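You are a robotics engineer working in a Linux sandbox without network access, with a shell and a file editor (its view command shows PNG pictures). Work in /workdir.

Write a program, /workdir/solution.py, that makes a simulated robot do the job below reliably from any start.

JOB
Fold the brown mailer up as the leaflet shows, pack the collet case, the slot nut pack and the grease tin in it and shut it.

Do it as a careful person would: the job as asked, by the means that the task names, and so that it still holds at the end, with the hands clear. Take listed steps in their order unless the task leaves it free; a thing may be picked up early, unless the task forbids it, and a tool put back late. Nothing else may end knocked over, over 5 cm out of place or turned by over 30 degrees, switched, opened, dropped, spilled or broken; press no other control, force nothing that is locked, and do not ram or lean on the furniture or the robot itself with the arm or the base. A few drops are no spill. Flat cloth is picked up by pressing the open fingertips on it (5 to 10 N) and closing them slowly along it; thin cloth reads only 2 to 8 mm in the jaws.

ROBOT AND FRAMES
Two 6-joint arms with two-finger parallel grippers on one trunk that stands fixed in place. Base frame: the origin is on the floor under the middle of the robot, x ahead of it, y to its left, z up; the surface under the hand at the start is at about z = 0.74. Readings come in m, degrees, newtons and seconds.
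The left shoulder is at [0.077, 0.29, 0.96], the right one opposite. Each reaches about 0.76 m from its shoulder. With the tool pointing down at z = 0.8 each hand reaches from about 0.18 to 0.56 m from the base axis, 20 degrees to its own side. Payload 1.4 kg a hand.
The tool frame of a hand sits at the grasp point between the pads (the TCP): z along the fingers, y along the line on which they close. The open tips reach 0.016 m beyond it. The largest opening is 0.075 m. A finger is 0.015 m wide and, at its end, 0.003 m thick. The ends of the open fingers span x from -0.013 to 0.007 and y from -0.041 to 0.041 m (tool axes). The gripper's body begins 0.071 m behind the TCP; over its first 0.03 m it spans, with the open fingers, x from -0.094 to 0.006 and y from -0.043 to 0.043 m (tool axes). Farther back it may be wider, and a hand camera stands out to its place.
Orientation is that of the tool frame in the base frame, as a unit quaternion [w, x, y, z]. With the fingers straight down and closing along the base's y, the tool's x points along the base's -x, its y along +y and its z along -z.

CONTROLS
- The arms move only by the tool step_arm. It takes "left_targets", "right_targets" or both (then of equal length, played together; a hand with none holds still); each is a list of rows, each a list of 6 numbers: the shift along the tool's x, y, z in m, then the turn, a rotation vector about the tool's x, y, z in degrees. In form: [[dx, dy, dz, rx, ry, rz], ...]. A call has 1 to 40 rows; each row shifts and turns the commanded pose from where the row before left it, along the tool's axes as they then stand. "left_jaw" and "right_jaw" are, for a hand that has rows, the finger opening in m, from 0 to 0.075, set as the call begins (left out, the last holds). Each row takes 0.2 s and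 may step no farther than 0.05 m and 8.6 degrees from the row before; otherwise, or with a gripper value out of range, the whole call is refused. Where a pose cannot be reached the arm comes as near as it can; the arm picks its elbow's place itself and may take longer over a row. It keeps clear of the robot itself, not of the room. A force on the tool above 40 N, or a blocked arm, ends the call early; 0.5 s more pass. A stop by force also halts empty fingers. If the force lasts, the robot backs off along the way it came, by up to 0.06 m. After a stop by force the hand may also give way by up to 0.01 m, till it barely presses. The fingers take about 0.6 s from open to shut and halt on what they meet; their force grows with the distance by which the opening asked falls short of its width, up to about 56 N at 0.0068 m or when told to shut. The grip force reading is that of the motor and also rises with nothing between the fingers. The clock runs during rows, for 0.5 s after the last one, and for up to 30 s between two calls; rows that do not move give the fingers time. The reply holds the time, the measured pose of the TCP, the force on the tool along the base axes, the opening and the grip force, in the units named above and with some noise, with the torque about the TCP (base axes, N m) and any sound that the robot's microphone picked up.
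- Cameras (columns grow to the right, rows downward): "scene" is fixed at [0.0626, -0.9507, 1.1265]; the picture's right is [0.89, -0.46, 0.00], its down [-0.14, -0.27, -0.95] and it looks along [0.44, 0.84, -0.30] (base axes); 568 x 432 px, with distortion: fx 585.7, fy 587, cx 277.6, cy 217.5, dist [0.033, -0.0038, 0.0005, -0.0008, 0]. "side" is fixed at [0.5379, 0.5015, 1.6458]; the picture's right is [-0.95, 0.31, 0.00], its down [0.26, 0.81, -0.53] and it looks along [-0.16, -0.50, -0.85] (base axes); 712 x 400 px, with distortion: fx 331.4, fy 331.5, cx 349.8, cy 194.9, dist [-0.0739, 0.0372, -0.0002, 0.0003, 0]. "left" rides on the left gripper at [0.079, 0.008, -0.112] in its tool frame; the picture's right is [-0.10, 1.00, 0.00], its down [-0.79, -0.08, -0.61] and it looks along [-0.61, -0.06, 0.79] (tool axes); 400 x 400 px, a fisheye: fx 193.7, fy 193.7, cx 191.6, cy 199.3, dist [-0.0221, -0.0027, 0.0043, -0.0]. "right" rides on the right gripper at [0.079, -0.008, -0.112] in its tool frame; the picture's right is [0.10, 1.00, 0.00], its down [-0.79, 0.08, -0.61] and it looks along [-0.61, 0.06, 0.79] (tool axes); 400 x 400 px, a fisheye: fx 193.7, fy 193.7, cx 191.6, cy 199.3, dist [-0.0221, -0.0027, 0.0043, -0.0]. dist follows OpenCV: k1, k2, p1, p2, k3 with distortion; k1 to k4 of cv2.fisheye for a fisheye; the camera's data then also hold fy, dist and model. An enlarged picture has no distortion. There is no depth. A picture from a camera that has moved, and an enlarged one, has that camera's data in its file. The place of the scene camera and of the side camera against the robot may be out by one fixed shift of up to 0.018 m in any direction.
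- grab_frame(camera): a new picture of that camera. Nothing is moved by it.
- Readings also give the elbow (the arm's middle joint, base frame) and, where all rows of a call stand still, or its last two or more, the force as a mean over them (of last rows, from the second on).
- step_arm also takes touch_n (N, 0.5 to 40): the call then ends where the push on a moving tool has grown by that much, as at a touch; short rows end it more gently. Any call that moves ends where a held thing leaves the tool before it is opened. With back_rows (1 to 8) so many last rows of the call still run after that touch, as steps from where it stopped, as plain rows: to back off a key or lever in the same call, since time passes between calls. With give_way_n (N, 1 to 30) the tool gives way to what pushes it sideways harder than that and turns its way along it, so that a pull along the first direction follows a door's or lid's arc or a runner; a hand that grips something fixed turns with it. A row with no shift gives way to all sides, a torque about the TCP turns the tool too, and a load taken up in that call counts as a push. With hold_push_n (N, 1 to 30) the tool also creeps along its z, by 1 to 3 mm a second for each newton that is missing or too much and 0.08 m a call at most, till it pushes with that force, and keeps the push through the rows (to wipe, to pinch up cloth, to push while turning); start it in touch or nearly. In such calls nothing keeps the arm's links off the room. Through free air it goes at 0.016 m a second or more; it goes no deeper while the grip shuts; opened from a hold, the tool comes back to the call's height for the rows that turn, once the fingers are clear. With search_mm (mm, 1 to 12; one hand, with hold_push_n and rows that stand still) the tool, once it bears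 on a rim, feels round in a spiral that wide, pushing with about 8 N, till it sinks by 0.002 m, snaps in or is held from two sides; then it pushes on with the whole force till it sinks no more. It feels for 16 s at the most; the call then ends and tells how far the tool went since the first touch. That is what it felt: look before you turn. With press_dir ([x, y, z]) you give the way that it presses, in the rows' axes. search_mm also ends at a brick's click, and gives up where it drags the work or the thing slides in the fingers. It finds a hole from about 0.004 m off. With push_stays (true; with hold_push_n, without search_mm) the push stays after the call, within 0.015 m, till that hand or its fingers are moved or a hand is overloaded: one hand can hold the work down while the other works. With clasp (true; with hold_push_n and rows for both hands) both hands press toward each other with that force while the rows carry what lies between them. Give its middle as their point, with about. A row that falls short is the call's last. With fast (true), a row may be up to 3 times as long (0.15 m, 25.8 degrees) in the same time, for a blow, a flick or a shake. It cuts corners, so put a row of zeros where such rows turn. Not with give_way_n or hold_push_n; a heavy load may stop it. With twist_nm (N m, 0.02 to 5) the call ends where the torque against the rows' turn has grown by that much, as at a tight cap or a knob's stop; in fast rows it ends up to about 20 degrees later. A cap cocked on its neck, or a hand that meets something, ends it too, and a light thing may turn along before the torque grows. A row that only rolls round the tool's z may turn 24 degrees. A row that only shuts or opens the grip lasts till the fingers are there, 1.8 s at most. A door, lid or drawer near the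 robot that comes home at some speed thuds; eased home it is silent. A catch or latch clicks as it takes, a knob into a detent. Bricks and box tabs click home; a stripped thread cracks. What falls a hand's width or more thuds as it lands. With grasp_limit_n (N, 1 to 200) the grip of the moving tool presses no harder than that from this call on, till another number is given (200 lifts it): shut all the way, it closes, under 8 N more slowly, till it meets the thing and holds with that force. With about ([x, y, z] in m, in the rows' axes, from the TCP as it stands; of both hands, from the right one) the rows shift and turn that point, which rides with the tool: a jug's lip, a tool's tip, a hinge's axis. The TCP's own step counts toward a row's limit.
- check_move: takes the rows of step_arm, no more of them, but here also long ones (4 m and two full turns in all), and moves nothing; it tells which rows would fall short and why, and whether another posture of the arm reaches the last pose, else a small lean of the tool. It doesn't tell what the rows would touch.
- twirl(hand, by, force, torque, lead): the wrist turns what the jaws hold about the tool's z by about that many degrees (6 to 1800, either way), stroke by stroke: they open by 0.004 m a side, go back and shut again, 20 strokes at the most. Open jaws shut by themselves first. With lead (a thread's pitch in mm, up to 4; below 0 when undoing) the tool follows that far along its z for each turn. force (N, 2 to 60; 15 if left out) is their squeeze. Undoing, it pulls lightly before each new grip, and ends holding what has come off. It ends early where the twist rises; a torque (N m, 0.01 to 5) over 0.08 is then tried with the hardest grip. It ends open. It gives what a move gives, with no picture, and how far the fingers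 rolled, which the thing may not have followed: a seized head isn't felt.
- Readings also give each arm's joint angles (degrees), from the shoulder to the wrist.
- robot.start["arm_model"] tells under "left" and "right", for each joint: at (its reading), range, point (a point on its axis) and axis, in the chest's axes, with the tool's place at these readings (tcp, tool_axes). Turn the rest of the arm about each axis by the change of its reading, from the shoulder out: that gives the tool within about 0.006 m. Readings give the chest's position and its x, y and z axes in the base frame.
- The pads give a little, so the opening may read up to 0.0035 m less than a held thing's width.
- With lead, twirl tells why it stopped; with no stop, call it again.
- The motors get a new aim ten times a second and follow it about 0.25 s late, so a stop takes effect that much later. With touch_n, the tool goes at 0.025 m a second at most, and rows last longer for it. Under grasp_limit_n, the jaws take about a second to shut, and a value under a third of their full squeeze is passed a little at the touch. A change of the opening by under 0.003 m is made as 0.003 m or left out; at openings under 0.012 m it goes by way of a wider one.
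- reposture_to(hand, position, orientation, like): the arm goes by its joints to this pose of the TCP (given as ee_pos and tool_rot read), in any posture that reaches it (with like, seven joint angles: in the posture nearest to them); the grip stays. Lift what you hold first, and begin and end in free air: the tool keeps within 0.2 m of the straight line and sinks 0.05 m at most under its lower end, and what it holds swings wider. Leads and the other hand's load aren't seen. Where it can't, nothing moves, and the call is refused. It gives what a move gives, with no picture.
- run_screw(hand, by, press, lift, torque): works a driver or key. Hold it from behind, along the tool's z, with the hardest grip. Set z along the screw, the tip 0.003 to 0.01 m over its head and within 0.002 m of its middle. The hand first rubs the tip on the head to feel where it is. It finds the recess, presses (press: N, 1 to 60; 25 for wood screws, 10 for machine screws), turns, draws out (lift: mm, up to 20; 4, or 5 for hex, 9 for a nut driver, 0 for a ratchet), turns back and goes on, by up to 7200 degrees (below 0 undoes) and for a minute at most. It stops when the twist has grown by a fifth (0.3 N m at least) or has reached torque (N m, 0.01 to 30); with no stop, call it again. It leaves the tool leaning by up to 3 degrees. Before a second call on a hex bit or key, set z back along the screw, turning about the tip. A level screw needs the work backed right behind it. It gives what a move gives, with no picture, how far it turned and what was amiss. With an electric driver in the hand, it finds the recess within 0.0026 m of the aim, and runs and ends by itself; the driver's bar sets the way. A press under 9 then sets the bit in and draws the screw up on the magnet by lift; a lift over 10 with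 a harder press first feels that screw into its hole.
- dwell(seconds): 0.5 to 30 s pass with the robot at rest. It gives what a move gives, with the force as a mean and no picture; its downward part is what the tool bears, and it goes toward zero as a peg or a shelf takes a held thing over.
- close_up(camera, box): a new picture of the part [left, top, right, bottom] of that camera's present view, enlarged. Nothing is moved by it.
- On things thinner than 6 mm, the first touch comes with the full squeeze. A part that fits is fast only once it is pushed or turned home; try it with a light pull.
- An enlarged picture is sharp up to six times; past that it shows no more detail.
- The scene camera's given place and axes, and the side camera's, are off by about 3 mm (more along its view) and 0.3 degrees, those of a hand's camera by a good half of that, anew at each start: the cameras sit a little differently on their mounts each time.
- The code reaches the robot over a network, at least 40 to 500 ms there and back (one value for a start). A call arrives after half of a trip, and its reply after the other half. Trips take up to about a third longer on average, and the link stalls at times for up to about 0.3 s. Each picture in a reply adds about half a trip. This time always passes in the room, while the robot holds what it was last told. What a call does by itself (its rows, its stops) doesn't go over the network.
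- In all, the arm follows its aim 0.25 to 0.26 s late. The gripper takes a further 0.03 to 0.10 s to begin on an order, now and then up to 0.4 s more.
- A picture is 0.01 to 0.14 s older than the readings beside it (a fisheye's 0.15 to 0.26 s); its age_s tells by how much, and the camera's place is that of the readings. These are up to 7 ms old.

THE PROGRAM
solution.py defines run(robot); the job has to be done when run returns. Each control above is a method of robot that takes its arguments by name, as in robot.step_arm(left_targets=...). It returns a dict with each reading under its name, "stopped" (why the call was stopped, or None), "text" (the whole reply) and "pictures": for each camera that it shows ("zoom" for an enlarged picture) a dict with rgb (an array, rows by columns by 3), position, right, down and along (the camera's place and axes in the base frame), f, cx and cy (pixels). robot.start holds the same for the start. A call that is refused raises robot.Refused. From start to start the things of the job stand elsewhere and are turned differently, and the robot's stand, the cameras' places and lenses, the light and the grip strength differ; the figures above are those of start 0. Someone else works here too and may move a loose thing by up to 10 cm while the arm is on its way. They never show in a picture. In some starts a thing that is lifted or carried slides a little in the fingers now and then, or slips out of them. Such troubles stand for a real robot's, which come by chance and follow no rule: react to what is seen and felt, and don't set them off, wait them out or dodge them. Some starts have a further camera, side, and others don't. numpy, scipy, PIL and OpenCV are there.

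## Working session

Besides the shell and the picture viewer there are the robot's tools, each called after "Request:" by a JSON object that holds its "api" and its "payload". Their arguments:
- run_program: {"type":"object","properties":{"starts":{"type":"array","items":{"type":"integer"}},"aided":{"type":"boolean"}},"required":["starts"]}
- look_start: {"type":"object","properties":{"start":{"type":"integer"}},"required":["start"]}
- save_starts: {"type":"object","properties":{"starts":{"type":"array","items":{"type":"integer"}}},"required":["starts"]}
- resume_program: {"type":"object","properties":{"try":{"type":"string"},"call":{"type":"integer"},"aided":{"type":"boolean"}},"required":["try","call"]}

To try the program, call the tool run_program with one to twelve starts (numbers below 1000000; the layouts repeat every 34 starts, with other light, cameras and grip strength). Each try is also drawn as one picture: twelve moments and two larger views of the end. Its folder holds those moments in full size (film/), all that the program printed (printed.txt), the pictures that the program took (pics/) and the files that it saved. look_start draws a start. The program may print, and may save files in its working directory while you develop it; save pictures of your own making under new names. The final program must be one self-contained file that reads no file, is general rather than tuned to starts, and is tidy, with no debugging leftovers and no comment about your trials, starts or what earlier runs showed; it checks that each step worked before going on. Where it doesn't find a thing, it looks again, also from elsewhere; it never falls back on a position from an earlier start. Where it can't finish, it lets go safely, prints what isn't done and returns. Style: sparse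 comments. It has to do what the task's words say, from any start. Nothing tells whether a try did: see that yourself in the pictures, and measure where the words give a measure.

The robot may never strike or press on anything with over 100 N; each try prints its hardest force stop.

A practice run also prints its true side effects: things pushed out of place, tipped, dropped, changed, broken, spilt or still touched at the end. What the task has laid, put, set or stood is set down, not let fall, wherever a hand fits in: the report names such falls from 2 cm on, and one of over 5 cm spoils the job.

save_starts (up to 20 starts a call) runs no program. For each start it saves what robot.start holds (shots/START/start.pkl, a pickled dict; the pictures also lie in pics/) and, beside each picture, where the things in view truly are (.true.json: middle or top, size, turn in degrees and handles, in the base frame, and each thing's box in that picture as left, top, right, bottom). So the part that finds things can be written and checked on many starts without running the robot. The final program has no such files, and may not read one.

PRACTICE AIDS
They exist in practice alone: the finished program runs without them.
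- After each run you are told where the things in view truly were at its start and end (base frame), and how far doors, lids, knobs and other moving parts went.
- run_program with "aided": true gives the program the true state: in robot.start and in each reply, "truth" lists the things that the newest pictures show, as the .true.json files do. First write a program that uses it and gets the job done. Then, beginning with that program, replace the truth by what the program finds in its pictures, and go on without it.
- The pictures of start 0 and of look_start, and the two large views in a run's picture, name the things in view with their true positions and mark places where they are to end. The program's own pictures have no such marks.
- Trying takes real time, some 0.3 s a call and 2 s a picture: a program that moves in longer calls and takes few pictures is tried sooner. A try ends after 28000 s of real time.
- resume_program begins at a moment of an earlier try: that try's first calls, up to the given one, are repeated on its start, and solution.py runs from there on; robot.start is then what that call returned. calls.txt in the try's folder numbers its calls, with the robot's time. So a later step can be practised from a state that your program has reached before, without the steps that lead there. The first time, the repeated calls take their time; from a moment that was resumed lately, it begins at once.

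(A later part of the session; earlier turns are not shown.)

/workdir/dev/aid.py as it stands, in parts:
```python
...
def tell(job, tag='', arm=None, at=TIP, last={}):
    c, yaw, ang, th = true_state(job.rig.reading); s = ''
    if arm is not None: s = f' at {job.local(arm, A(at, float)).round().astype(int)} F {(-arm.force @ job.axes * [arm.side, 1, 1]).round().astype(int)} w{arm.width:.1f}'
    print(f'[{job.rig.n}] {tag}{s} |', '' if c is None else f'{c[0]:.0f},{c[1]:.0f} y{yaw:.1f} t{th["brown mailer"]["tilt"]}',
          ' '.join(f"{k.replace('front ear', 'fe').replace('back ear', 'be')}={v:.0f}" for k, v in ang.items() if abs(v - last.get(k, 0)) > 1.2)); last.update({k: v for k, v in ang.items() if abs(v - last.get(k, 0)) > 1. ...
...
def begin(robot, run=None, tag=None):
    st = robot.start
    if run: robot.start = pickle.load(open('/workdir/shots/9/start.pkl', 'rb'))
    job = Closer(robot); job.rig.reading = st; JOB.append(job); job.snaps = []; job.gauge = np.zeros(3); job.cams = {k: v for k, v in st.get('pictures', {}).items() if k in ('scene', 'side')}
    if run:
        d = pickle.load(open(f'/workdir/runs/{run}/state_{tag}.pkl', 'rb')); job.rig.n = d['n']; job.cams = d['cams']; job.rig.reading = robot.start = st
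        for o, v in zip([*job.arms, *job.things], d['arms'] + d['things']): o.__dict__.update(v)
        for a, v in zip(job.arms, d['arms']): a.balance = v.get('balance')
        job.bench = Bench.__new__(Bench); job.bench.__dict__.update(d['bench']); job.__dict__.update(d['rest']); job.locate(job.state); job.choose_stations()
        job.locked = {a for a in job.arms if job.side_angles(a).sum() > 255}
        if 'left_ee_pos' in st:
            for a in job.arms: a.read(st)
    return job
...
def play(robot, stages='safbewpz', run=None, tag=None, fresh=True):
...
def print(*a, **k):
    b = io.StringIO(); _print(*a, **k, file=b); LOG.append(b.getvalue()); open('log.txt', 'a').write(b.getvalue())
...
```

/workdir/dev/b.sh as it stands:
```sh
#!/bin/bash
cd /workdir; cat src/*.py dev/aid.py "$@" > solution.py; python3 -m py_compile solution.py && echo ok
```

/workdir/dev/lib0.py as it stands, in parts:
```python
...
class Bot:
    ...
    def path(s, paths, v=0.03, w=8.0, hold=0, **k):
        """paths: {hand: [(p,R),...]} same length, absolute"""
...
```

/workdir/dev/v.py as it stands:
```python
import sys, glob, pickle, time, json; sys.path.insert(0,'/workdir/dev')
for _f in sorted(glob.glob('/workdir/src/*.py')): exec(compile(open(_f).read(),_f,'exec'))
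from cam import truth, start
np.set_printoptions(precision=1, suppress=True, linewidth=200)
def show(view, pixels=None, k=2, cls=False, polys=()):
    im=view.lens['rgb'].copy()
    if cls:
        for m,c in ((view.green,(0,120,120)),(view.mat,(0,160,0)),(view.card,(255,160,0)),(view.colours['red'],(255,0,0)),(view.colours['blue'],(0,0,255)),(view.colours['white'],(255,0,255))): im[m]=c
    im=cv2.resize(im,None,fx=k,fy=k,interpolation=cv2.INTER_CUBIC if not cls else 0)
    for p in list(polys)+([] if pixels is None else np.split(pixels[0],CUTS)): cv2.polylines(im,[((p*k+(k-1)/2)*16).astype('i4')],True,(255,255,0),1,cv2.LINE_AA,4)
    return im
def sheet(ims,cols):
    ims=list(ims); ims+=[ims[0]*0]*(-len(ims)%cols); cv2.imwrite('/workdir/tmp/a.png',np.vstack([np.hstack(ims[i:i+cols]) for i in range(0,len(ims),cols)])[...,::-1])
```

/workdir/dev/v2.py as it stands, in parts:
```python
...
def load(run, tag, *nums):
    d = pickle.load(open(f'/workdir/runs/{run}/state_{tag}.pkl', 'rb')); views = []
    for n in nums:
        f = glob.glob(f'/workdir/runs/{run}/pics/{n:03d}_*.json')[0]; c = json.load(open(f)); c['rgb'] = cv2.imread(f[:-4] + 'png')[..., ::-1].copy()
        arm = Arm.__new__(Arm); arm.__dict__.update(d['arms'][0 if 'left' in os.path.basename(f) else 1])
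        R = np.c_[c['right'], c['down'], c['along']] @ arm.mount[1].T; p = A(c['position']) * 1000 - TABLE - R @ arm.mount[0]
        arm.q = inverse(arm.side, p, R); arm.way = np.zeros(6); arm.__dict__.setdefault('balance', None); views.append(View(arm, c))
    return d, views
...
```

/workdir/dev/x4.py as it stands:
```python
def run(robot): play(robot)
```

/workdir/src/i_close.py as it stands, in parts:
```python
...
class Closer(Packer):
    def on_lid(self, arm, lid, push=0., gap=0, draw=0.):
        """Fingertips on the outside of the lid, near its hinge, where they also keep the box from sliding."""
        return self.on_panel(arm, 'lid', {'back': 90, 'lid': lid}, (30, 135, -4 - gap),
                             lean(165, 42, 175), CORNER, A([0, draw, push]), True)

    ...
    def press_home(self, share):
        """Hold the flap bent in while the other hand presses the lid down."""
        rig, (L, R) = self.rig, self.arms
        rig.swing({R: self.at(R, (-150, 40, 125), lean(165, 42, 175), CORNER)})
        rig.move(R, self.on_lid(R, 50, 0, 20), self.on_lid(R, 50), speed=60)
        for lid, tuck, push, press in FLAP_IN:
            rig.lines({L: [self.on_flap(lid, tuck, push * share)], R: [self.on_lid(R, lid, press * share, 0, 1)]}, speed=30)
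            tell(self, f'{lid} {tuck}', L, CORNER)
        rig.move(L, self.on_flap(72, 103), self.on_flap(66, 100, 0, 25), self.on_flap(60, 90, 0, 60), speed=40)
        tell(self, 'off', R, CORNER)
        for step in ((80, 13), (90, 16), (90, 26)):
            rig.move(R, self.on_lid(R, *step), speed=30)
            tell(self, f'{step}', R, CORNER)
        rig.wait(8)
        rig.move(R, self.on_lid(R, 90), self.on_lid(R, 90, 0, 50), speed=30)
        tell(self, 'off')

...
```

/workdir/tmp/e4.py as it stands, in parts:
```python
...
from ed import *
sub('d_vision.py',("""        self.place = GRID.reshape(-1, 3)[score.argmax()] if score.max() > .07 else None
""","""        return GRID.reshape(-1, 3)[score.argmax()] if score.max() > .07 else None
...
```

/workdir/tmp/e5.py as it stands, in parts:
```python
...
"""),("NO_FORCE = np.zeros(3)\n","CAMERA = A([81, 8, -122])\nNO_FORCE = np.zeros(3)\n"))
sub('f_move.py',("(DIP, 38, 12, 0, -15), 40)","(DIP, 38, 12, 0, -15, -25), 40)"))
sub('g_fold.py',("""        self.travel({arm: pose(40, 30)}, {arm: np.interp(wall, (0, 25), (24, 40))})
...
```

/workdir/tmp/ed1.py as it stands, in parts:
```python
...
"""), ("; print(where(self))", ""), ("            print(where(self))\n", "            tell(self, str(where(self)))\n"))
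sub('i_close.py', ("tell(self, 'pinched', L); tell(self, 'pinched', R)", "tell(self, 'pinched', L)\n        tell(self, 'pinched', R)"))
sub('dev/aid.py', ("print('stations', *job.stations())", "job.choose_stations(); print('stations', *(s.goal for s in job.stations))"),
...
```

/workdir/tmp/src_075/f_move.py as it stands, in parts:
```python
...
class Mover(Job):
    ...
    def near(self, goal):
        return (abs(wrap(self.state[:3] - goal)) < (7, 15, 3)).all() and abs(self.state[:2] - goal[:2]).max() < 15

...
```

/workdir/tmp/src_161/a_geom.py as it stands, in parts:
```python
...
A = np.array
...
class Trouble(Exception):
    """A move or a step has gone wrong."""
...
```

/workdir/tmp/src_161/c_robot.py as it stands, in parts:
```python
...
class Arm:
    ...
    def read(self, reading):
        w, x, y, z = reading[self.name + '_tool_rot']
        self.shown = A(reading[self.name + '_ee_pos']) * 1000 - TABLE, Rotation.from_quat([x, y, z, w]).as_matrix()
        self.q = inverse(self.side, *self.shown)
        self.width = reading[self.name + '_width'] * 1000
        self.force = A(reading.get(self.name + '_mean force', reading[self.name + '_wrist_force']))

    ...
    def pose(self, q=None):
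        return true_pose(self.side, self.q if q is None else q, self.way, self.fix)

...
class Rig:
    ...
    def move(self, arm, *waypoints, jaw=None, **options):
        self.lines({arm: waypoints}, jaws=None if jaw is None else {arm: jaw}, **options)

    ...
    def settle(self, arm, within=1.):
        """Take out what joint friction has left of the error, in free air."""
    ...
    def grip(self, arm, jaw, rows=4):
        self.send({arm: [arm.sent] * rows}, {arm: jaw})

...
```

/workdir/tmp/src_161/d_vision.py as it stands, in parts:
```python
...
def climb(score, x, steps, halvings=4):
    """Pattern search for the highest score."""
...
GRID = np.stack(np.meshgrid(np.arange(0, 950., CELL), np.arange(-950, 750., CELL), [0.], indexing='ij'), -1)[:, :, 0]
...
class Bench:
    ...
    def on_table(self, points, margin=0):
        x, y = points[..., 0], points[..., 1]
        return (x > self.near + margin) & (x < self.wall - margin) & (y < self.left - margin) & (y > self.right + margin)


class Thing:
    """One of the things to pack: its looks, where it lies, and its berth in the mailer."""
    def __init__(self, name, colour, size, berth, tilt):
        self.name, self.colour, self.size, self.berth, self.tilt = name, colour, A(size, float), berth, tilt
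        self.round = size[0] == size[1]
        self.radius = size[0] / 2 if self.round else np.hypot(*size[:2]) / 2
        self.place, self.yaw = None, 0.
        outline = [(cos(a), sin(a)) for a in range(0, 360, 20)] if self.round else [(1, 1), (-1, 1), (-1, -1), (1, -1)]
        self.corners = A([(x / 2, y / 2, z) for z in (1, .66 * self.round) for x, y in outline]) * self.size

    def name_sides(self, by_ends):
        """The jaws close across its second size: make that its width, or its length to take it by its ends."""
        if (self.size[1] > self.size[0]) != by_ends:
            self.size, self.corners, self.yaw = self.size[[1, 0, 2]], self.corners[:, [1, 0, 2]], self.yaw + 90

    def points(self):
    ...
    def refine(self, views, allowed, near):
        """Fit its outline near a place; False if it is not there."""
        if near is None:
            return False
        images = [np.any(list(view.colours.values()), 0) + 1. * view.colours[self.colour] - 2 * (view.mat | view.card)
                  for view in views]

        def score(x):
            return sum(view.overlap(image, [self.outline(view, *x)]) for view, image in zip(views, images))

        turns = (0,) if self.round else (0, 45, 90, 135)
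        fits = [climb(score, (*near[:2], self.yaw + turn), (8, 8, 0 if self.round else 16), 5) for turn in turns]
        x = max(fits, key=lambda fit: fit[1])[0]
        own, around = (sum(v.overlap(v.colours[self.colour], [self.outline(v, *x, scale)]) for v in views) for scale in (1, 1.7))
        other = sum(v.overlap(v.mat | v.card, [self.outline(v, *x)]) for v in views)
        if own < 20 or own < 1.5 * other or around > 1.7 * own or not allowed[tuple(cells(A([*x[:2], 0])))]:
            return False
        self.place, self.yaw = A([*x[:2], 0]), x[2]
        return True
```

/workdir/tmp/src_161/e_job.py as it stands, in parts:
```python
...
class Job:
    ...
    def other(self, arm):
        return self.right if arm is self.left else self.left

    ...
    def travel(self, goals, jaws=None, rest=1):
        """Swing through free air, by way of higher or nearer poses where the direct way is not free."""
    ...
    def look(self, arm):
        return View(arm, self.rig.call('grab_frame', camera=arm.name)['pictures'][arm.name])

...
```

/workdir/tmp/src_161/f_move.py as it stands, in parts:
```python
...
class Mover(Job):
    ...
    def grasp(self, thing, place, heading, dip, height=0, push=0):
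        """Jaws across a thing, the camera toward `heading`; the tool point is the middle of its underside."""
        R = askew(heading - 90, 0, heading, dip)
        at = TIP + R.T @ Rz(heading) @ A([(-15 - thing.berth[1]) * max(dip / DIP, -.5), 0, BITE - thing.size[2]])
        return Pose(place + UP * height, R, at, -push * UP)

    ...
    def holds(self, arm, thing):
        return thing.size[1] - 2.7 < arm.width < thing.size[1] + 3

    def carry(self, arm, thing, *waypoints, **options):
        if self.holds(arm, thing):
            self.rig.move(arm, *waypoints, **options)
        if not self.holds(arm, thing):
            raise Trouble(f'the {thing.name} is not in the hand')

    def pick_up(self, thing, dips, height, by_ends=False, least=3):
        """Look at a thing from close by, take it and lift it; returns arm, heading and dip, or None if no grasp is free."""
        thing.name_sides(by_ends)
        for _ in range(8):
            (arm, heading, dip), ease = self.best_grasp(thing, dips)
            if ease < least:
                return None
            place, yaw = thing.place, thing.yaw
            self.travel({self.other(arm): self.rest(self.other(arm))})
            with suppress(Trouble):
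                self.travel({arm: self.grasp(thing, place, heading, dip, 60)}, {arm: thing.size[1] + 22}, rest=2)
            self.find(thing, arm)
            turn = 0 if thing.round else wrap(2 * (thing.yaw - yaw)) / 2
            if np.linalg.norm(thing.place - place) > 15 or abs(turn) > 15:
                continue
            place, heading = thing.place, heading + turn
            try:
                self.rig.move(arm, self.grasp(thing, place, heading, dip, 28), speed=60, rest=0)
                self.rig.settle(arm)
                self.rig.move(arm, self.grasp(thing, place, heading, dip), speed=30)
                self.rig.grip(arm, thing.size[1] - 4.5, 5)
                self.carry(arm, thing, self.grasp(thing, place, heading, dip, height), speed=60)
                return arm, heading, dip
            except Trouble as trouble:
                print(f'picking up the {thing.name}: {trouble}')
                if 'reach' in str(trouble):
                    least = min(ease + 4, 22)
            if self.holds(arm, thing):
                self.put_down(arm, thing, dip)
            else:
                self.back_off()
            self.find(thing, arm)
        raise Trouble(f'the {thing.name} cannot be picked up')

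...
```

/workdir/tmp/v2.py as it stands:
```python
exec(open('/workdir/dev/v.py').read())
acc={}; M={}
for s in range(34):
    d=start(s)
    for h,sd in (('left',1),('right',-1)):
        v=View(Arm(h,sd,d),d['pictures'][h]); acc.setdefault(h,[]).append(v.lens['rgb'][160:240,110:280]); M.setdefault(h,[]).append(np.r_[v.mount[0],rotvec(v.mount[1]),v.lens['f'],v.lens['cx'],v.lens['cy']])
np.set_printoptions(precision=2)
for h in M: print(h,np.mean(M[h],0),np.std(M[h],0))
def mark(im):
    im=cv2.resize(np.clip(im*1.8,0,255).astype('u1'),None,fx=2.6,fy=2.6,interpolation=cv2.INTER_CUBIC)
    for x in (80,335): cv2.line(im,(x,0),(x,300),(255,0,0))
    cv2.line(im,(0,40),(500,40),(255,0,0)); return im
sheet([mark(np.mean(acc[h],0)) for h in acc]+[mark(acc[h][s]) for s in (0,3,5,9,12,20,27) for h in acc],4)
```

```bash
cd /workdir; cut -c1-220 runs/167_start422/log.txt; grep -B3 -A12 "unshim" runs/166_start408/log.txt | cut -c1-200
```

```text
571 3 0.075 0.0751 0.1 [0.4566, -0.1962, 0.9433] [-1.9, 0.1, -0.2] [0.389, -0.518, 0.75] 0 []
574 0 None 0.0751 0.0 [0.4567, -0.1963, 0.9433] [-0.3, -0.9, -0.7] [0.389, -0.518, 0.75] 0 []
577 3 None 0.0751 0.1 [0.4556, -0.192, 0.9463] [1.6, -0.1, -0.2] [0.389, -0.518, 0.75] 0 []
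[579] seen [386.   29.4 -88.7] err [-4.   7.4  1.3] lid=0/3 topL=95/81 innerL=86/99 topR=95/80 innerR=86/99
[579] collet case shown 47 | 390,22 y-90.0 t0 back=89 beL=90 wingL=3 outerL=90 topL=95 innerL=86 beR=90 outerR=90 topR=95 innerR=86
581 0 None 0.0751 0.0 [0.4555, -0.1919, 0.9464] [1.0, -1.4, -0.6] [0.389, -0.518, 0.75] 0 []
583 13 0.064 0.064 0.1 [0.3709, -0.5129, 0.8247] [0.7, -1.4, -0.9] [0.389, -0.518, 0.75] 0 []
[584] collet [ 396.5 -510.5] err [7.5 7.5] 2
586 3 None 0.064 0.0 [0.3669, -0.5145, 0.7901] [0.5, -0.6, 0.5] [0.378, -0.569, 0.75] 0 []
588 2 None 0.064 0.0 [0.3695, -0.513, 0.7889] [-0.3, -0.4, 1.6] [0.378, -0.569, 0.75] 0 []
590 2 None 0.064 0.0 [0.3682, -0.5119, 0.7885] [-0.8, 0.3, 0.3] [0.378, -0.569, 0.75] 0 []
592 2 None 0.064 0.2 [0.3721, -0.5139, 0.7933] [0.1, 0.6, -1.3] [0.378, -0.569, 0.75] 0 []
594 6 None 0.0637 0.0 [0.3698, -0.5114, 0.7741] [-3.3, 2.7, 11.6] [0.378, -0.569, 0.75] 0 []
596 5 0.0375 0.0378 0.1 [0.3719, -0.5143, 0.7725] [-2.0, 1.2, 7.3] [0.379, -0.565, 0.757] 22 []
picking up the collet case: the collet case is not in the hand
598 4 0.0538 0.0537 0.1 [0.3721, -0.5145, 0.7742] [-1.6, 0.8, 6.8] [0.379, -0.57, 0.75] 0 []
600 11 None 0.0537 0.0 [0.3523, -0.5157, 0.8762] [0.1, -0.5, -1.1] [0.379, -0.57, 0.75] 0 []
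too many stops
[793] tipped at [-80 -11  96] F [ 0  1 -4] w2.2 | 393,47 y-84.8 t0 back=91 lid=37
[810] off at [-32 -36 162] F [ 0 -2 -1] w0.0 | 396,49 y-84.5 t0 tuck=6 wingL=85 wingR=85
[816] shim at [-86 -39  56] F [ 2  1 -5] w0.0 | 396,49 y-84.5 t0 
[830] unshim at [-34 -59  91] F [-1  2 -3] w0.0 | 396,49 y-83.9 t0 lid=55 tuck=75 wingL=88 wingR=88
[836] 51 88 at [-34 -53  90] F [-1  3 -2] w0.0 | 402,49 y-86.0 t0 tuck=73
[838] 52 106 at [-33 -45  83] F [ 0  5 -2] w0.0 | 402,49 y-86.3 t0 tuck=92
[840] 53 122 at [-32 -31  85] F [ 1  6 -1] w0.0 | 402,49 y-86.3 t0 lid=57 tuck=118
[842] 61 120 at [-33 -31  78] F [0 5 0] w0.0 | 402,49 y-86.3 t0 lid=61 tuck=122
[844] 68 112 at [-33 -35  69] F [1 4 0] w0.0 | 402,49 y-86.3 t0 lid=66 tuck=118
[846] 72 105 at [-33 -41  60] F [0 2 1] w0.0 | 402,49 y-86.3 t0 lid=72 tuck=106
[848] off at [29 23 61] F [-2 -5 -6] w0.0 | 401,49 y-86.3 t0 lid=74 tuck=102
[850] (80, 13) at [27 23 53] F [-2 -3 -8] w0.0 | 401,49 y-86.3 t0 lid=85 tuck=94
  [852] stopped: stopped in row 2 (right hand): the force on the tool passed its limit at 40 N (the readings are from after the
shutting the lid: stopped in row 2 (right hand): the force on the tool passed its limit at 40 N (the readings are from after the stop); the commanded pose is now the measured one
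[870] seen [405.4  34.  -88.7] err [  4.4 -15.   -2.4] lid=91/84 topL=93/80 innerL=86/100 topR=93/78 innerR=86/100
== saved z at call 870 t=1216
```

```bash
cd /workdir; python3 - <<'E'
import sys; sys.path.insert(0,'dev'); from ed import *
sub('d_vision.py',
 ('''        self.name, self.colour, self.size, self.berth, self.tilt = name, colour, A(size, float), berth, tilt
        self.round = size[0] == size[1]
        self.radius = size[0] / 2 if self.round else np.hypot(*size[:2]) / 2
        self.place, self.yaw = None, 0.
        outline''', '''        self.name, self.colour, self.berth, self.tilt = name, colour, berth, tilt
        self.place, self.yaw, self.upset = None, 0., False
        self.set_size(size)

    def set_size(self, size):
        self.size, self.round = A(size, float), size[0] == size[1]
        self.radius = size[0] / 2 if self.round else np.hypot(*size[:2]) / 2
        outline'''),
 ('''            self.size, self.corners, self.yaw = self.size[[1, 0, 2]], self.corners[:, [1, 0, 2]], self.yaw + 90
''', '''            self.set_size(self.size[[1, 0, 2]])
            self.yaw += 90
'''),
 ('''        """Fit its outline near a place; False if it is not there."""''',
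  '''        """Fit its outline near a place, also lying on its side once it may have been upset; False if it is not there."""'''),
 ('''        turns = (0,) if self.round else (0, 45, 90, 135)
        fits = [climb(score, (*near[:2], self.yaw + turn), (8, 8, 0 if self.round else 16), 5) for turn in turns]
        x = max(fits, key=lambda fit: fit[1])[0]
''', '''        fits, rolled = [], [2, 1, 0] if self.size[1] > self.size[0] else [0, 2, 1]
        for size in (self.size, self.size[rolled])[:1 + self.upset]:
            self.set_size(size)
            for turn in (0,) if self.round else (0, 45, 90, 135):
                x, merit = climb(score, (*near[:2], self.yaw + turn), (8, 8, 0 if self.round else 16), 5)
                fits.append((merit * (1 if size[2] == min(size) else .9), x, size))
        _, x, size = max(fits, key=lambda fit: fit[0])
        self.set_size(size)
'''))
sub('i_close.py', ('''            rig.move(R, self.on_lid(R, *step), speed=30)''', '''            rig.move(R, self.on_lid(R, *step), speed=15)'''))
E
cat dev/v2.py; sed -n 1,255p src/c_robot.py | grep -n "def settle" -A22; ls runs/166_start422/pics | grep -E "^(6[0-9]|7[0-4])[0-9]_.*png" | tr '\n' ' '; grep -n "grab_frame" runs/166_start422/calls.txt | awk '$1+0>560 && $1+0<700' | tr '\n' ' '
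```

```text
exec(open('/workdir/dev/v.py').read())
import os
def load(run, tag, *nums):
    d = pickle.load(open(f'/workdir/runs/{run}/state_{tag}.pkl', 'rb')); views = []
    for n in nums:
        f = glob.glob(f'/workdir/runs/{run}/pics/{n:03d}_*.json')[0]; c = json.load(open(f)); c['rgb'] = cv2.imread(f[:-4] + 'png')[..., ::-1].copy()
        arm = Arm.__new__(Arm); arm.__dict__.update(d['arms'][0 if 'left' in os.path.basename(f) else 1])
        R = np.c_[c['right'], c['down'], c['along']] @ arm.mount[1].T; p = A(c['position']) * 1000 - TABLE - R @ arm.mount[0]
        arm.q = inverse(arm.side, p, R); arm.way = np.zeros(6); arm.__dict__.setdefault('balance', None); views.append(View(arm, c))
    return d, views
def last(run, k=4):
    return sorted({int(os.path.basename(f)[:3]) for f in glob.glob(f'/workdir/runs/{run}/pics/*.json')})[-k:]
239:    def settle(self, arm, within=1.):
240-        """Take out what joint friction has left of the error, in free air."""
241-        for _ in range(3):
242-            goal = arm.goal
243-            error = goal - arm.q
244-            if np.linalg.norm(arm.pose(goal)[0] - arm.pose()[0]) < within or abs(error).max() > 3:
245-                return
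246-            short = np.sign(error) == arm.way
247-            arm.trim = arm.trim + np.where(short, error, 0)
248-            arm.goal = np.where(short | (abs(error) < .12), goal, arm.q)
249-            self.send({arm: [arm.row(goal)] * 2})
250-
251-    def grip(self, arm, jaw, rows=4):
252-        self.send({arm: [arm.sent] * rows}, {arm: jaw})
253-
254-    def wait(self, seconds):
255-        self.call('dwell', seconds=seconds)
615_left.png 616_right.png 622_right.png 637_right.png 648_right.png 663_right.png 675_right.png 686_right.png 697_right.png 714_right.png 726_right.png 743_right.png 568:568 702.7 s grab_frame 569:569 702.9 s grab_frame 574:574 708.9 s grab_frame 589:589 721.7 s grab_frame 600:600 729.0 s grab_frame 615:615 741.6 s grab_frame 626:626 748.9 s grab_frame 637:637 759.1 s grab_frame 648:648 766.5 s grab_frame 665:665 780.1 s grab_frame 676:676 787.4 s grab_frame 693:693 800.9 s grab_frame 
```

```bash
cd /workdir; cat > tmp/t1.py <<'E'
exec(open('/workdir/dev/v2.py').read())
np.set_printoptions(precision=1, suppress=True)
def test(run, nums, k, near=None):
    d, views = load(run, 'w', *nums); t0 = d['things'][k]; out = []
    for n, v in zip(nums, views):
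        t = Thing(t0['name'], t0['colour'], sorted(t0['size'])[::-1], t0['berth'], t0['tilt']); t.yaw = t0['yaw']; t.upset = True
        p = t0['place'] if near is None else A(near, float)
        if np.linalg.norm((v.eye - p)[:2]) > 130 or v.eye[2] > 230: continue
        ok = t.refine([v], np.ones(GRID.shape[:2], bool), p)
        out.append(f'{n}:{ok:d} {t.size.astype(int)[1:]}' + (f'{t.place[:2]}{t.yaw % 180:.0f}' if ok and near else ''))
    print(run, t0['name'][:6], *out)
test('166_start422', (622, 637, 648, 663, 675, 686, 697, 714), 0, (397, -530, 0))
for r in sorted(glob.glob('/workdir/runs/166_*')):
    run = os.path.basename(r)
    if '422' in run: continue
    n0 = pickle.load(open(r + '/state_w.pkl', 'rb'))['n']; n1 = pickle.load(open(r + '/state_p.pkl', 'rb'))['n']
    nums = sorted(int(os.path.basename(f).split('_')[0]) for f in glob.glob(r + '/pics/*.json')); nums = [n for n in nums if n0 + 30 < n < n1 + 60]
    for k in range(3): test(run, nums, k)
E
python3 tmp/t1.py 2>&1 | cut -c1-400
```

```text
166_start422 collet 697:1 [20 42][ 388.5 -543. ]10
166_start408 collet
166_start408 slot n 709:1 [38 22]
166_start408 grease
166_start411 collet
166_start411 slot n
166_start411 grease
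166_start417 collet
166_start417 slot n
166_start417 grease 755:1 [44 19]
166_start418 collet 792:0 [42 20]
166_start418 slot n 752:1 [38 22]
166_start418 grease 836:1 [44 19]
166_start419 collet 754:0 [20 42]
166_start419 slot n
166_start419 grease 796:1 [44 19]
166_start420 collet 659:0 [42 20]
166_start420 slot n
166_start420 grease 699:1 [44 19]
166_start423 collet 768:0 [20 42]
166_start423 slot n
166_start423 grease
166_start424 collet
166_start424 slot n 677:1 [38 22]
166_start424 grease
166_start425 collet 637:0 [42 20]
166_start425 slot n
166_start425 grease 675:1 [44 19]
166_start426 collet
166_start426 slot n 659:1 [38 22]
166_start426 grease 743:1 [44 19]
166_start427 collet 635:0 [42 20]
166_start427 slot n 591:1 [38 22]
166_start427 grease 721:0 [19 44]
```

```bash
cd /workdir; sed -i 's/> 130 or v.eye\[2\] > 230/> 175 or v.eye[2] > 230/' tmp/t1.py; python3 tmp/t1.py 2>&1 | cut -c1-330 | awk '{printf "%s | ", $0} NR%3==1{print ""}' | sed 's/166_start//g'
```

```text
422 collet 622:1 [42 20][ 397.5 -511.5]179 637:1 [20 42][ 389. -545.]9 648:1 [20 42][ 388. -545.]9 663:1 [20 42][ 388.5 -544.5]10 675:1 [20 42][ 389.  -543.5]9 686:1 [20 42][ 389. -545.]9 697:1 [20 42][ 388.5 -543. ]10 714:1 [20 42][ 388. -545.]10 | 
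408 collet 709:1 [42 20] | 408 slot n 709:1 [38 22] 753:1 [38 22] | 408 grease 791:1 [44 19] | 
411 collet 603:1 [42 20] | 411 slot n 648:1 [38 22] | 411 grease 692:1 [44 19] | 
417 collet 671:1 [42 20] 715:0 [42 20] | 417 slot n 715:1 [38 22] | 417 grease 755:1 [44 19] | 
418 collet 752:1 [42 20] 792:0 [42 20] | 418 slot n 752:1 [38 22] 792:1 [38 22] | 418 grease 836:1 [44 19] 873:0 [19 44] | 
419 collet 716:1 [42 20] 754:0 [20 42] | 419 slot n 754:1 [38 22] | 419 grease 796:1 [44 19] | 
420 collet 615:1 [42 20] 659:0 [42 20] | 420 slot n 659:1 [38 22] | 420 grease 699:1 [44 19] | 
423 collet 724:1 [42 20] 768:0 [20 42] | 423 slot n 768:1 [38 22] | 423 grease 808:1 [44 19] | 
424 collet 677:1 [42 20] | 424 slot n 677:1 [38 22] 721:1 [38 22] 726:1 [38 22] | 424 grease 770:1 [44 19] | 
425 collet 593:1 [42 20] 637:0 [42 20] | 425 slot n 637:1 [38 22] | 425 grease 675:1 [44 19] | 
426 collet 659:1 [42 20] | 426 slot n 659:1 [38 22] 703:1 [38 22] | 426 grease 743:1 [44 19] | 
427 collet 591:1 [42 20] 635:0 [42 20] | 427 slot n 591:1 [38 22] 635:1 [38 22] | 427 grease 679:1 [44 19] 716:0 [44 19] 721:0 [19 44] | 
```

```bash
cd /workdir; python3 - <<'E'
import sys; sys.path.insert(0,'dev'); from ed import *
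sub('f_move.py',
 ('''            place, heading = thing.place, heading + turn
            try:
                self.rig.move(arm, self.grasp(thing, place, heading, dip, 28), speed=60, rest=0)
                self.rig.settle(arm)
                self.rig.move(arm, self.grasp(thing, place, heading, dip), speed=30)
                self.rig.grip(arm, thing.size[1] - 4.5, 5)
                self.carry(arm, thing, self.grasp(thing, place, heading, dip, height), speed=60)
                return arm, heading, dip
            except Trouble as trouble:
                print(f'picking up the {thing.name}: {trouble}')
''', '''            try:
                self.take(arm, thing, heading + turn, dip, height)
                return arm, heading + turn, dip
            except Trouble as trouble:
                print(f'picking up the {thing.name}: {trouble}')
                thing.upset = True
'''),
 ('''            place, yaw = thing.place, thing.yaw
            self.travel({self.other(arm)''', '''            place, yaw, width = thing.place, thing.yaw, thing.size[1]
            self.travel({self.other(arm)'''),
 ('''{arm: thing.size[1] + 22}, rest=2)
            self.find''', '''{arm: width + 22}, rest=2)
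            self.find'''),
 ('''> 15 or abs(turn) > 15:''', '''> 15 or abs(turn) > 15 or thing.size[1] != width:'''),
 ('''    def pick_up(self''', '''    def take(self, arm, thing, heading, dip, height):
        """Go down on a thing, making sure by sight and by touch that it has stayed where it was, and lift it."""
        rig, place = self.rig, thing.place
        rig.move(arm, self.grasp(thing, place, heading, dip, 22), speed=60, rest=1)
        rig.settle(arm)
        still = thing.refine([self.look(arm)], self.bench.on_table(GRID), place)
        tell(self, f'again {thing.name} {still} {thing.place - place}')
        if not still or np.linalg.norm(thing.place - place) > 8:
            raise Trouble('it has moved')
        rig.move(arm, self.grasp(thing, place, heading, dip), speed=30)
        tell(self, f'high {(arm.pose()[0] - arm.pose(arm.goal)[0])[2]:.1f}', arm)
        if (arm.pose()[0] - arm.pose(arm.goal)[0])[2] > 6.5:
            raise Trouble('a finger has come down on it')
        rig.grip(arm, thing.size[1] - 4.5, 5)
        self.carry(arm, thing, self.grasp(thing, place, heading, dip, height), speed=60)

    def pick_up(self'''),
 ('''        if self.holds(arm, thing):
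            self.rig.move(arm, *waypoints, **options)
        if not self.holds(arm, thing):
''', '''        if self.holds(arm, thing):
            self.rig.move(arm, *waypoints, **options)
        if not self.holds(arm, thing):
            thing.upset = True
'''))
E
grep -n "def move" -A28 src/c_robot.py; grep -n "def call" -A32 src/c_robot.py; grep -n "def send" -A30 src/c_robot.py
```

```text
210:    def move(self, arm, *waypoints, jaw=None, **options):
211-        self.lines({arm: waypoints}, jaws=None if jaw is None else {arm: jaw}, **options)
212-
213-    def swing(self, goals, jaws=None, rest=1):
214-        """Joint-wise move through free air to one pose for each arm."""
215-        def rows(arm):
216-            q0, (p, R) = arm.goal, goals[arm].tool()
217-            q1 = np.clip(arm.solve(p, R), LOW + 1.5, HIGH - 1.5)
218-            n = 1 + int(max(abs(q1 - q0).max() / 7, np.linalg.norm(p - arm.pose(q0)[0]) / 35))
219-            way = [arm.row(q0 + (q1 - q0) * s) for s in np.arange(1, n + 1) / n]
220-            return way + way[-1:] * rest
221-
222-        self.send({arm: rows(arm) for arm in goals}, jaws)
223-        for arm in goals:
224-            if arm.adrift and np.linalg.norm(arm.force) < 15:
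225-                self.resync(arm)
226-                self.send({arm: rows(arm)})
227-
228-    def resync(self, arm):
229-        """After a stop the robot's command is only roughly known: set it outright, in free air."""
230-        p, R = arm.shown
231-        x, y, z, w = Rotation.from_matrix(R).as_quat()
232-        with suppress(Trouble):
233-            reply = self.call('reposture_to', hand=arm.name, position=((p + TABLE + UP * 8) / 1000).tolist(),
234-                              orientation=[w, x, y, z], like=np.insert(arm.q, 2, 0).tolist())
235-            arm.reset()
236-            if not reply['stopped']:
237-                arm.sent, arm.adrift = Command(p + UP * 8, R, arm.q), False
238-
129:    def call(self, control, **arguments):
130-        try:
131-            reply = getattr(self.robot, control)(**arguments)
132-        except self.robot.Refused as refusal:
133-            raise Trouble(f'{control} was refused: {refusal}') from None
134-        self.clicks += sum(line.count('click') for line in reply['text'].split('\n') if 'heard' in line)
135-        if 'left_ee_pos' in reply:
136-            for arm in self.arms:
137-                arm.read(reply)
138-        return reply
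139-
140-    def play(self, arms, stages, options):
141-        """Play stages, each a command for every arm, up to the first that the robot would not follow."""
142-        def targets(batch):
143-            return {arm.name + '_targets': [a[k].row_to(b[k]).tolist() for a, b in zip(batch, batch[1:])]
144-                    for k, arm in enumerate(arms)}
145-
146-        while len(stages) > 1:
147-            batch = stages[:41]
148-            listed = re.findall(r'fall short: row ([\d, ]+)', self.call('check_move', **targets(batch))['text'])
149-            short = {int(row) for rows in listed for row in rows.split(',')}
150-            free = min(set(range(1, 43)) - short)
151-            if 1 < free < len(batch) and max(a.stride(b) for a, b in zip(batch[0], batch[free])) < 1:
152-                del stages[1:free]
153-                continue
154-            batch = batch[:min(short, default=41)]
155-            reply = self.call('step_arm', **targets(batch if batch[1:] else batch * 2), **options)
156-            fell_short = re.search(r'out of reach.*?row (\d+)', reply['text'])
157-            for arm, command in zip(arms, batch[int(fell_short[1]) - 1 if fell_short else -1]):
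158-                arm.stand_at(command)
159-                arm.adrift |= bool(fell_short)
160-            if reply['stopped']:
161-                for arm in self.arms:
168:    def send(self, commands, jaws=None):
169-        """Play a list of commands for each arm, in step."""
170-        stages, options = [[arm.sent for arm in commands]], {}
171-        for i in range(max(map(len, commands.values()))):
172-            pairs = [(last, seq[min(i, len(seq) - 1)]) for last, seq in zip(stages[-1], commands.values())]
173-            n = 1 + int(max(a.stride(b) for a, b in pairs))
174-            stages += [[a.toward(b, k / n) for a, b in pairs] for k in range(1, n + 1)]
175-        for arm, jaw in (jaws or {}).items():
176-            arm.jaw = float(np.clip(jaw, 0, 75))
177-            options[arm.name + '_jaw'] = arm.jaw / 1000
178-        self.play(list(commands), stages, options)
179-        for arm in commands:
180-            if np.linalg.norm(arm.pose(arm.goal)[0] - arm.pose()[0]) > 25 + 6 * np.linalg.norm(arm.push):
181-                arm.adrift = True
182-                if np.linalg.norm(arm.force) < 3:
183-                    arm.reset()
184-                raise Trouble(f'the {arm.name} hand is not where it was sent')
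185-
186-    def lines(self, paths, speed=100, jaws=None, rest=1):
187-        """Straight lines through each arm's waypoints, in step, at `speed` mm a second."""
188-        rows = {arm: [] for arm in paths}
189-        last = {arm: (*arm.pose(arm.goal), arm.push) for arm in paths}
190-        for goals in zip(*paths.values()):
191-            legs, n = {}, 1
192-            for arm, goal in zip(paths, goals):
193-                p0, R0, push0 = last[arm]
194-                start, turn = p0 + R0 @ goal.at, rotvec(R0.T @ goal.R)
195-                legs[arm], last[arm] = (goal, start, R0, turn, push0), (*goal.tool(), goal.push)
196-                n = max(n, 1 + int(max(np.linalg.norm(goal.place - start) / (speed * .2),
197-                                       np.linalg.norm(turn) / min(6, 2 + speed / 25),
198-                                       np.linalg.norm(goal.push - push0) / (.8 + .25 * np.linalg.norm(push0)))))
```

```bash
cd /workdir; cat > dev/x7.py <<'E'
def run(robot):
    global _print
    p = _print; _print = lambda *a, **k: p(*a, **k) if 'file' in k else None
    play(robot, 'p', '166_start422', 'w')
E
sed -i "s/for o, v in zip(\[\*job.arms, \*job.things\], d\['arms'\] + d\['things'\]): o.__dict__.update(v)/&/" dev/aid.py; dev/b.sh dev/x7.py
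```

```text
ok
```

Request:
{"api": "resume_program", "payload": {"try": "166_start422", "call": 569, "aided": true}}

```text
start 422: the program ran to its end; ended at 851 s after 163 calls; force stops 0; side effects: none; picture: runs/168_start422/film.png
truly, at the start (base frame, m): brown mailer middle [0.471, 0.086, 0.741], turned -106.0 degrees; collet case middle [0.407, -0.242, 0.75], turned 123.0 degrees; brown mailer inside top [0.474, 0.084, 0.743], turned -106.0 degrees; slot nut pack middle [0.565, -0.134, 0.751], turned -53.0 degrees; grease tin middle [0.515, 0.403, 0.749], turned 63.0 degrees; brown mailer left front ear middle [0.426, 0.216, 0.741], turned to -0.0 degrees (shut 90.0, open 0.0); brown mailer front wall middle [0.393, 0.108, 0.741], turned to 0.0 degrees (shut 90.0, open 0.0); brown mailer right inner wall middle [0.421, -0.087, 0.741], turned to 0.0 degrees (shut 90.0, open 0.0); brown mailer right front ear middle [0.363, -0.002, 0.741], turned to -0.0 degrees (shut 90.0, open 0.0); brown mailer right wall top middle [0.429, -0.059, 0.741], turned to 0.0 degrees (shut 90.0, open 0.0); brown mailer right outer wall middle [0.438, -0.03, 0.741], turned to -0.0 degrees (shut 90.0, open 0.0); brown mailer left outer wall middle [0.504, 0.201, 0.741], turned to -0.0 degrees (shut 90.0, open 0.0); brown mailer left wall top middle [0.512, 0.23, 0.741], turned to 0.0 degrees (shut 90.0, open 0.0); brown mailer left inner wall middle [0.52, 0.258, 0.741], turned to 0.0 degrees (shut 90.0, open 0.0); brown mailer right back ear middle [0.516, -0.045, 0.741], turned to 0.0 degrees (shut 90.0, open 0.0); brown mailer left back ear middle [0.578, 0.173, 0.741], turned to 0.0 degrees (shut 90.0, open 0.0)
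truly, at the end (base frame, m): brown mailer middle [0.39, 0.023, 0.741], turned -90.0 degrees; collet case middle [0.389, -0.029, 0.753], turned -180.0 degrees; brown mailer inside top [0.394, 0.023, 0.743], turned -90.0 degrees; slot nut pack middle [0.392, 0.075, 0.754], turned -4.0 degrees; grease tin middle [0.379, 0.025, 0.752], turned 63.0 degrees; brown mailer left lid wing middle [0.443, 0.124, 0.848], turned to 3.2 degrees (shut 90.0, open 0.0); brown mailer right lid wing middle [0.444, -0.079, 0.848], turned to 0.9 degrees (shut 90.0, open 0.0); brown mailer right wall top middle [0.39, -0.068, 0.794], turned to 93.6 degrees (shut 90.0, open 0.0); brown mailer left wall top middle [0.39, 0.113, 0.794], turned to 93.7 degrees (shut 90.0, open 0.0); brown mailer tuck flap middle [0.445, 0.023, 0.922], turned to 0.1 degrees (shut 90.0, open 0.0); brown mailer right outer wall middle [0.39, -0.071, 0.768], turned to 89.5 degrees (shut 90.0, open 0.0); brown mailer left outer wall middle [0.39, 0.116, 0.768], turned to 89.5 degrees (shut 90.0, open 0.0); brown mailer right inner wall middle [0.39, -0.064, 0.768], turned to 85.6 degrees (shut 90.0, open 0.0); brown mailer left inner wall middle [0.39, 0.109, 0.768], turned to 85.6 degrees (shut 90.0, open 0.0); brown mailer lid middle [0.445, 0.023, 0.847], turned to 0.2 degrees (shut 90.0, open 0.0); brown mailer right front ear middle [0.359, -0.068, 0.767], turned to 89.5 degrees (shut 90.0, open 0.0)
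truly, parts that move: brown mailer left front ear turns from 90 (shut) to 0 (open) degrees: -0 at the start, -0 to 89.5 on the way, 89.5 at the end; brown mailer front wall turns from 90 (shut) to 0 (open) degrees: 0 at the start, 0 to 89.5 on the way, 89.5 at the end; brown mailer right inner wall turns from 90 (shut) to 0 (open) degrees: 0 at the start, 0 to 85.6 on the way, 85.6 at the end; brown mailer right front ear turns from 90 (shut) to 0 (open) degrees: -0 at the start, -0 to 89.5 on the way, 89.5 at the end; brown mailer right wall top turns from 90 (shut) to 0 (open) degrees: 0 at the start, 0 to 95 on the way, 93.6 at the end; brown mailer right outer wall turns from 90 (shut) to 0 (open) degrees: -0 at the start, -0 to 89.5 on the way, 89.5 at the end; brown mailer left outer wall turns from 90 (shut) to 0 (open) degrees: -0 at the start, -0 to 89.5 on the way, 89.5 at the end; brown mailer left wall top turns from 90 (shut) to 0 (open) degrees: 0 at the start, 0 to 95 on the way, 93.7 at the end
```

```bash
cd /workdir; cut -c1-170 runs/168_start422/log.txt
```

```text
[579] seen [385.9  29.6 -88.5] err [-4.1  7.6  1.5] topL=95/81 innerL=86/99 topR=95/80 innerR=86/99
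[579] collet case shown 44 | 390,22 y-90.0 t0 back=89 beL=90 wingL=3 outerL=90 topL=95 innerL=86 outerR=90 topR=95 innerR=86
[584] collet [ 396.5 -510.5] err [7.5 7.5] 1
[593] again collet case True [ -8. -51.   0.] | 390,22 y-90.0 t0 front=89
picking up the collet case: it has moved
[598] collet [ 388.5 -561.5] err [10.5  7.5] -0
[609] collet [ 387.5 -562.5] err [9.5 6.5] -0
[616] again collet case True [1.5 0.  0. ] | 390,22 y-90.0 t0 
[618] high -0.8 at [-591  -27    8] F [0 0 0] w64.0 | 390,22 y-90.0 t0 
[636] down at [-54  -4   5] F [ 0  1 -5] w41.6 | 390,22 y-90.0 t0 feR=90 topR=94
[646] seen [386.   29.6 -88.5] err [-4.   7.6  1.5] topL=94/81 innerL=86/99 topR=94/80 innerR=86/99
[646] collet case shown 316 | 390,22 y-90.0 t0 topL=94
[646] {'coll': ([51, -1, 13], 0), 'slot': ([398, -1, 11], 0), 'grea': ([-381, 125, 9], 0)} | 390,22 y-90.0 t0 
[646] slot nut pack shown 387 | 390,22 y-90.0 t0 
[651] slot n [ 392.5 -369. ] err [3.5 7. ] -1
[658] again slot nut pack True [1.  0.5 0. ] | 390,22 y-90.0 t0 
[660] high -0.5 at [-397  -15   10] F [ 0  0 -2] w59.4 | 390,22 y-90.0 t0 
[678] down at [49 -5  4] F [ 0  1 -7] w37.5 | 390,22 y-90.0 t0 
[688] seen [386.   29.4 -88.7] err [-4.   6.4  1.3] lid=0/3 topL=94/81 innerL=86/99 topR=94/79 innerR=86/100
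[688] slot nut pack shown 623 | 390,23 y-90.0 t0 
[688] {'coll': ([52, -1, 13], 0), 'slot': ([-47, 0, 14], 0), 'grea': ([-380, 125, 9], 0)} | 390,23 y-90.0 t0 
[688] grease tin shown 529 | 390,23 y-90.0 t0 
[693] grease [499.  412.5] err [-16.    9.5] 0
[702] again grease tin True [0. 0. 0.] | 390,23 y-90.0 t0 feL=90
[704] high -0.2 at [-381  118    8] F [0 0 0] w65.9 | 390,23 y-90.0 t0 
[722] down at [ -1 -14   2] F [ 3  2 -7] w42.9 | 390,23 y-90.0 t0 
[732] seen [385.9  29.9 -88.7] err [-4.1  6.9  1.3] lid=0/4 topL=94/80 innerL=86/99 topR=94/79
[732] grease tin shown 615 | 390,23 y-90.0 t0 
[732] {'coll': ([52, -1, 13], 0), 'slot': ([-52, 2, 14], 0), 'grea': ([-2, -11, 12], 0)} | 390,23 y-90.0 t0 
== saved p at call 732 t=850
```

```bash
cd /workdir; sed -i 's/\[2\] > 6.5:/[2] > 5:/' src/f_move.py; sed -i "s/play(robot, 'p'/play(robot, 'pz'/" dev/x7.py; dev/b.sh dev/x7.py
```

```text
ok
```

Request:
{"api": "resume_program", "payload": {"try": "166_start422", "call": 600, "aided": true}}

```text
start 422: the program ran to its end; ended at 1003 s after 260 calls; force stops 0; side effects: none; picture: runs/169_start422/film.png
truly, at the start (base frame, m): brown mailer middle [0.471, 0.086, 0.741], turned -106.0 degrees; collet case middle [0.407, -0.242, 0.75], turned 123.0 degrees; brown mailer inside top [0.474, 0.084, 0.743], turned -106.0 degrees; slot nut pack middle [0.565, -0.134, 0.751], turned -53.0 degrees; grease tin middle [0.515, 0.403, 0.749], turned 63.0 degrees; brown mailer left front ear middle [0.426, 0.216, 0.741], turned to -0.0 degrees (shut 90.0, open 0.0); brown mailer front wall middle [0.393, 0.108, 0.741], turned to 0.0 degrees (shut 90.0, open 0.0); brown mailer right inner wall middle [0.421, -0.087, 0.741], turned to 0.0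 degrees (shut 90.0, open 0.0); brown mailer right front ear middle [0.363, -0.002, 0.741], turned to -0.0 degrees (shut 90.0, open 0.0); brown mailer right wall top middle [0.429, -0.059, 0.741], turned to 0.0 degrees (shut 90.0, open 0.0); brown mailer right outer wall middle [0.438, -0.03, 0.741], turned to -0.0 degrees (shut 90.0, open 0.0); brown mailer left outer wall middle [0.504, 0.201, 0.741], turned to -0.0 degrees (shut 90.0, open 0.0); brown mailer left wall top middle [0.512, 0.23, 0.741], turned to 0.0 degrees (shut 90.0, open 0.0); brown mailer left inner wall middle [0.52, 0.258, 0.741], turned to 0.0 degrees (shut 90.0, open 0.0); brown mailer right back ear middle [0.516, -0.045, 0.741], turned to 0.0 degrees (shut 90.0, open 0.0); brown mailer left back ear middle [0.578, 0.173, 0.741], turned to 0.0 degrees (shut 90.0, open 0.0)
truly, at the end (base frame, m): brown mailer middle [0.397, 0.023, 0.741], turned -90.0 degrees; collet case middle [0.395, -0.025, 0.764], turned 180.0 degrees; brown mailer inside top [0.401, 0.023, 0.743], turned -90.0 degrees; slot nut pack middle [0.394, 0.067, 0.754], turned -2.0 degrees; brown mailer left wall top middle [0.397, 0.113, 0.794], turned to 93.6 degrees (shut 90.0, open 0.0); brown mailer left outer wall middle [0.397, 0.116, 0.768], turned to 89.5 degrees (shut 90.0, open 0.0); brown mailer left lid wing middle [0.397, 0.105, 0.773], turned to 88.7 degrees (shut 90.0, open 0.0); brown mailer left inner wall middle [0.397, 0.109, 0.768], turned to 85.6 degrees (shut 90.0, open 0.0); brown mailer right wall top middle [0.398, -0.068, 0.794], turned to 93.5 degrees (shut 90.0, open 0.0); brown mailer right outer wall middle [0.398, -0.071, 0.768], turned to 89.5 degrees (shut 90.0, open 0.0); brown mailer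 right inner wall middle [0.398, -0.064, 0.768], turned to 85.7 degrees (shut 90.0, open 0.0); brown mailer right lid wing middle [0.398, -0.06, 0.773], turned to 88.7 degrees (shut 90.0, open 0.0); brown mailer lid middle [0.398, 0.023, 0.792], turned to 91.2 degrees (shut 90.0, open 0.0); brown mailer front wall middle [0.343, 0.022, 0.768], turned to 89.1 degrees (shut 90.0, open 0.0); brown mailer back wall middle [0.451, 0.023, 0.768], turned to 91.3 degrees (shut 90.0, open 0.0); leaflet middle [0.661, -0.434, 0.873], turned -83.0 degrees
truly, parts that move: brown mailer left front ear turns from 90 (shut) to 0 (open) degrees: -0 at the start, -0 to 89.5 on the way, 89.5 at the end; brown mailer front wall turns from 90 (shut) to 0 (open) degrees: 0 at the start, 0 to 89.6 on the way, 89.1 at the end; brown mailer right inner wall turns from 90 (shut) to 0 (open) degrees: 0 at the start, 0 to 85.7 on the way, 85.7 at the end; brown mailer right front ear turns from 90 (shut) to 0 (open) degrees: -0 at the start, -0 to 89.5 on the way, 89.5 at the end; brown mailer right wall top turns from 90 (shut) to 0 (open) degrees: 0 at the start, 0 to 95 on the way, 93.5 at the end; brown mailer right outer wall turns from 90 (shut) to 0 (open) degrees: -0 at the start, -0 to 89.6 on the way, 89.5 at the end; brown mailer left outer wall turns from 90 (shut) to 0 (open) degrees: -0 at the start, -0 to 89.5 on the way, 89.5 at the end; brown mailer left wall top turns from 90 (shut) to 0 (open) degrees: 0 at the start, 0 to 95 on the way, 93.6 at the end
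```

```bash
cd /workdir; cut -c1-170 runs/169_start422/log.txt | grep -v "^\[[0-9]*\] \(pinched\|over\|tipped\|off\|shim\|[0-9(]\)" | head -50
```

```text
[579] seen [385.6  28.8 -88.6] err [-4.4  6.8  1.4] topL=95/81 innerL=86/99 topR=95/80 innerR=86/99
[579] collet case shown 0 | 390,22 y-90.0 t0 back=89 beL=90 wingL=3 outerL=90 topL=95 innerL=86 outerR=90 topR=95 innerR=86
[584] collet [ 404. -547.] err [25.  4.] -17
[589] collet [ 408. -547.] err [29.  4.] -17
[592] again collet case True [3. 0. 0.] | 390,22 y-90.0 t0 front=89
[594] high 0.3 at [-574   -4    9] F [ 0 -1  0] w63.7 | 390,22 y-90.0 t0 
picking up the collet case: the collet case is not in the hand
[601] collet [ 388.5 -544. ] err [9.5 7. ] 1
[612] collet [ 386.5 -544. ] err [7.5 7. ] 2
[615] again collet case True [0. 0. 0.] | 390,22 y-90.0 t0 
[617] high -0.2 at [-575  -26   31] F [ 0  0 -1] w41.6 | 390,22 y-90.0 t0 
[633] down at [-52  -5   4] F [-1  2 -6] w19.2 | 390,22 y-90.0 t0 feR=90
[643] seen [386.   28.6 -88.6] err [-4.   6.6  1.4] lid=0/3 topL=94/81 innerL=86/99 topR=94/80 innerR=86/99
[643] collet case shown 770 | 390,22 y-90.0 t0 topL=94 topR=94
[643] {'coll': ([48, -2, 24], 90), 'slot': ([398, -1, 11], 0), 'grea': ([-381, 125, 9], 0)} | 390,22 y-90.0 t0 
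[643] slot nut pack shown 410 | 390,22 y-90.0 t0 
[648] slot n [ 392.5 -369.5] err [3.5 6.5] 1
[657] again slot nut pack True [0.5 0.  0. ] | 390,22 y-90.0 t0 
[659] high -1.7 at [-397  -15    9] F [ 0 -1  0] w59.9 | 390,22 y-90.0 t0 
[677] down at [47 -8  4] F [ 2  2 -6] w37.3 | 390,22 y-90.0 t0 
[687] seen [386.3  28.9 -88.5] err [-3.7  6.9  1.5] topL=94/81 innerL=86/99 topR=94/80 innerR=86/100
[687] slot nut pack shown 668 | 390,22 y-90.0 t0 
[687] {'coll': ([48, -2, 24], 90), 'slot': ([-44, -3, 14], 0), 'grea': ([-381, 125, 9], 0)} | 390,22 y-90.0 t0 
[687] grease tin shown 527 | 390,22 y-90.0 t0 
[692] grease [499.  412.5] err [-16.    9.5] 0
[701] again grease tin True [-0.5  1.5  0. ] | 390,22 y-90.0 t0 feL=90
[703] high -0.0 at [-381  119    8] F [0 0 0] w65.9 | 390,22 y-90.0 t0 
[721] down at [ -3 -11  16] F [  1   2 -14] w42.9 | 390,22 y-90.0 t0 
[731] seen [385.8  29.1 -88.7] err [-4.2  7.1  1.3] lid=0/4 topL=94/80 innerL=86/99 topR=94/79
[731] grease tin shown 450 | 390,22 y-90.0 t0 
[731] {'coll': ([48, -2, 24], 90), 'slot': ([-44, -2, 14], 0), 'grea': ([-2, -7, 12], 0)} | 390,22 y-90.0 t0 
== saved p at call 731 t=880
[790] unshim at [-39 -57  88] F [ 0  2 -3] w0.0 | 397,23 y-89.5 t0 lid=53 tuck=81 wingL=88 wingR=88
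[821] seen [393.2  30.5 -88.2] err [-3.8  7.5  1.5] lid=91/84 topL=94/80 innerL=86/99 topR=94/78 innerR=86/100
== saved z at call 821 t=996
```

```bash
cd /workdir; cp -r src tmp/src_169; dev/b.sh dev/x4.py
```

```text
ok
```

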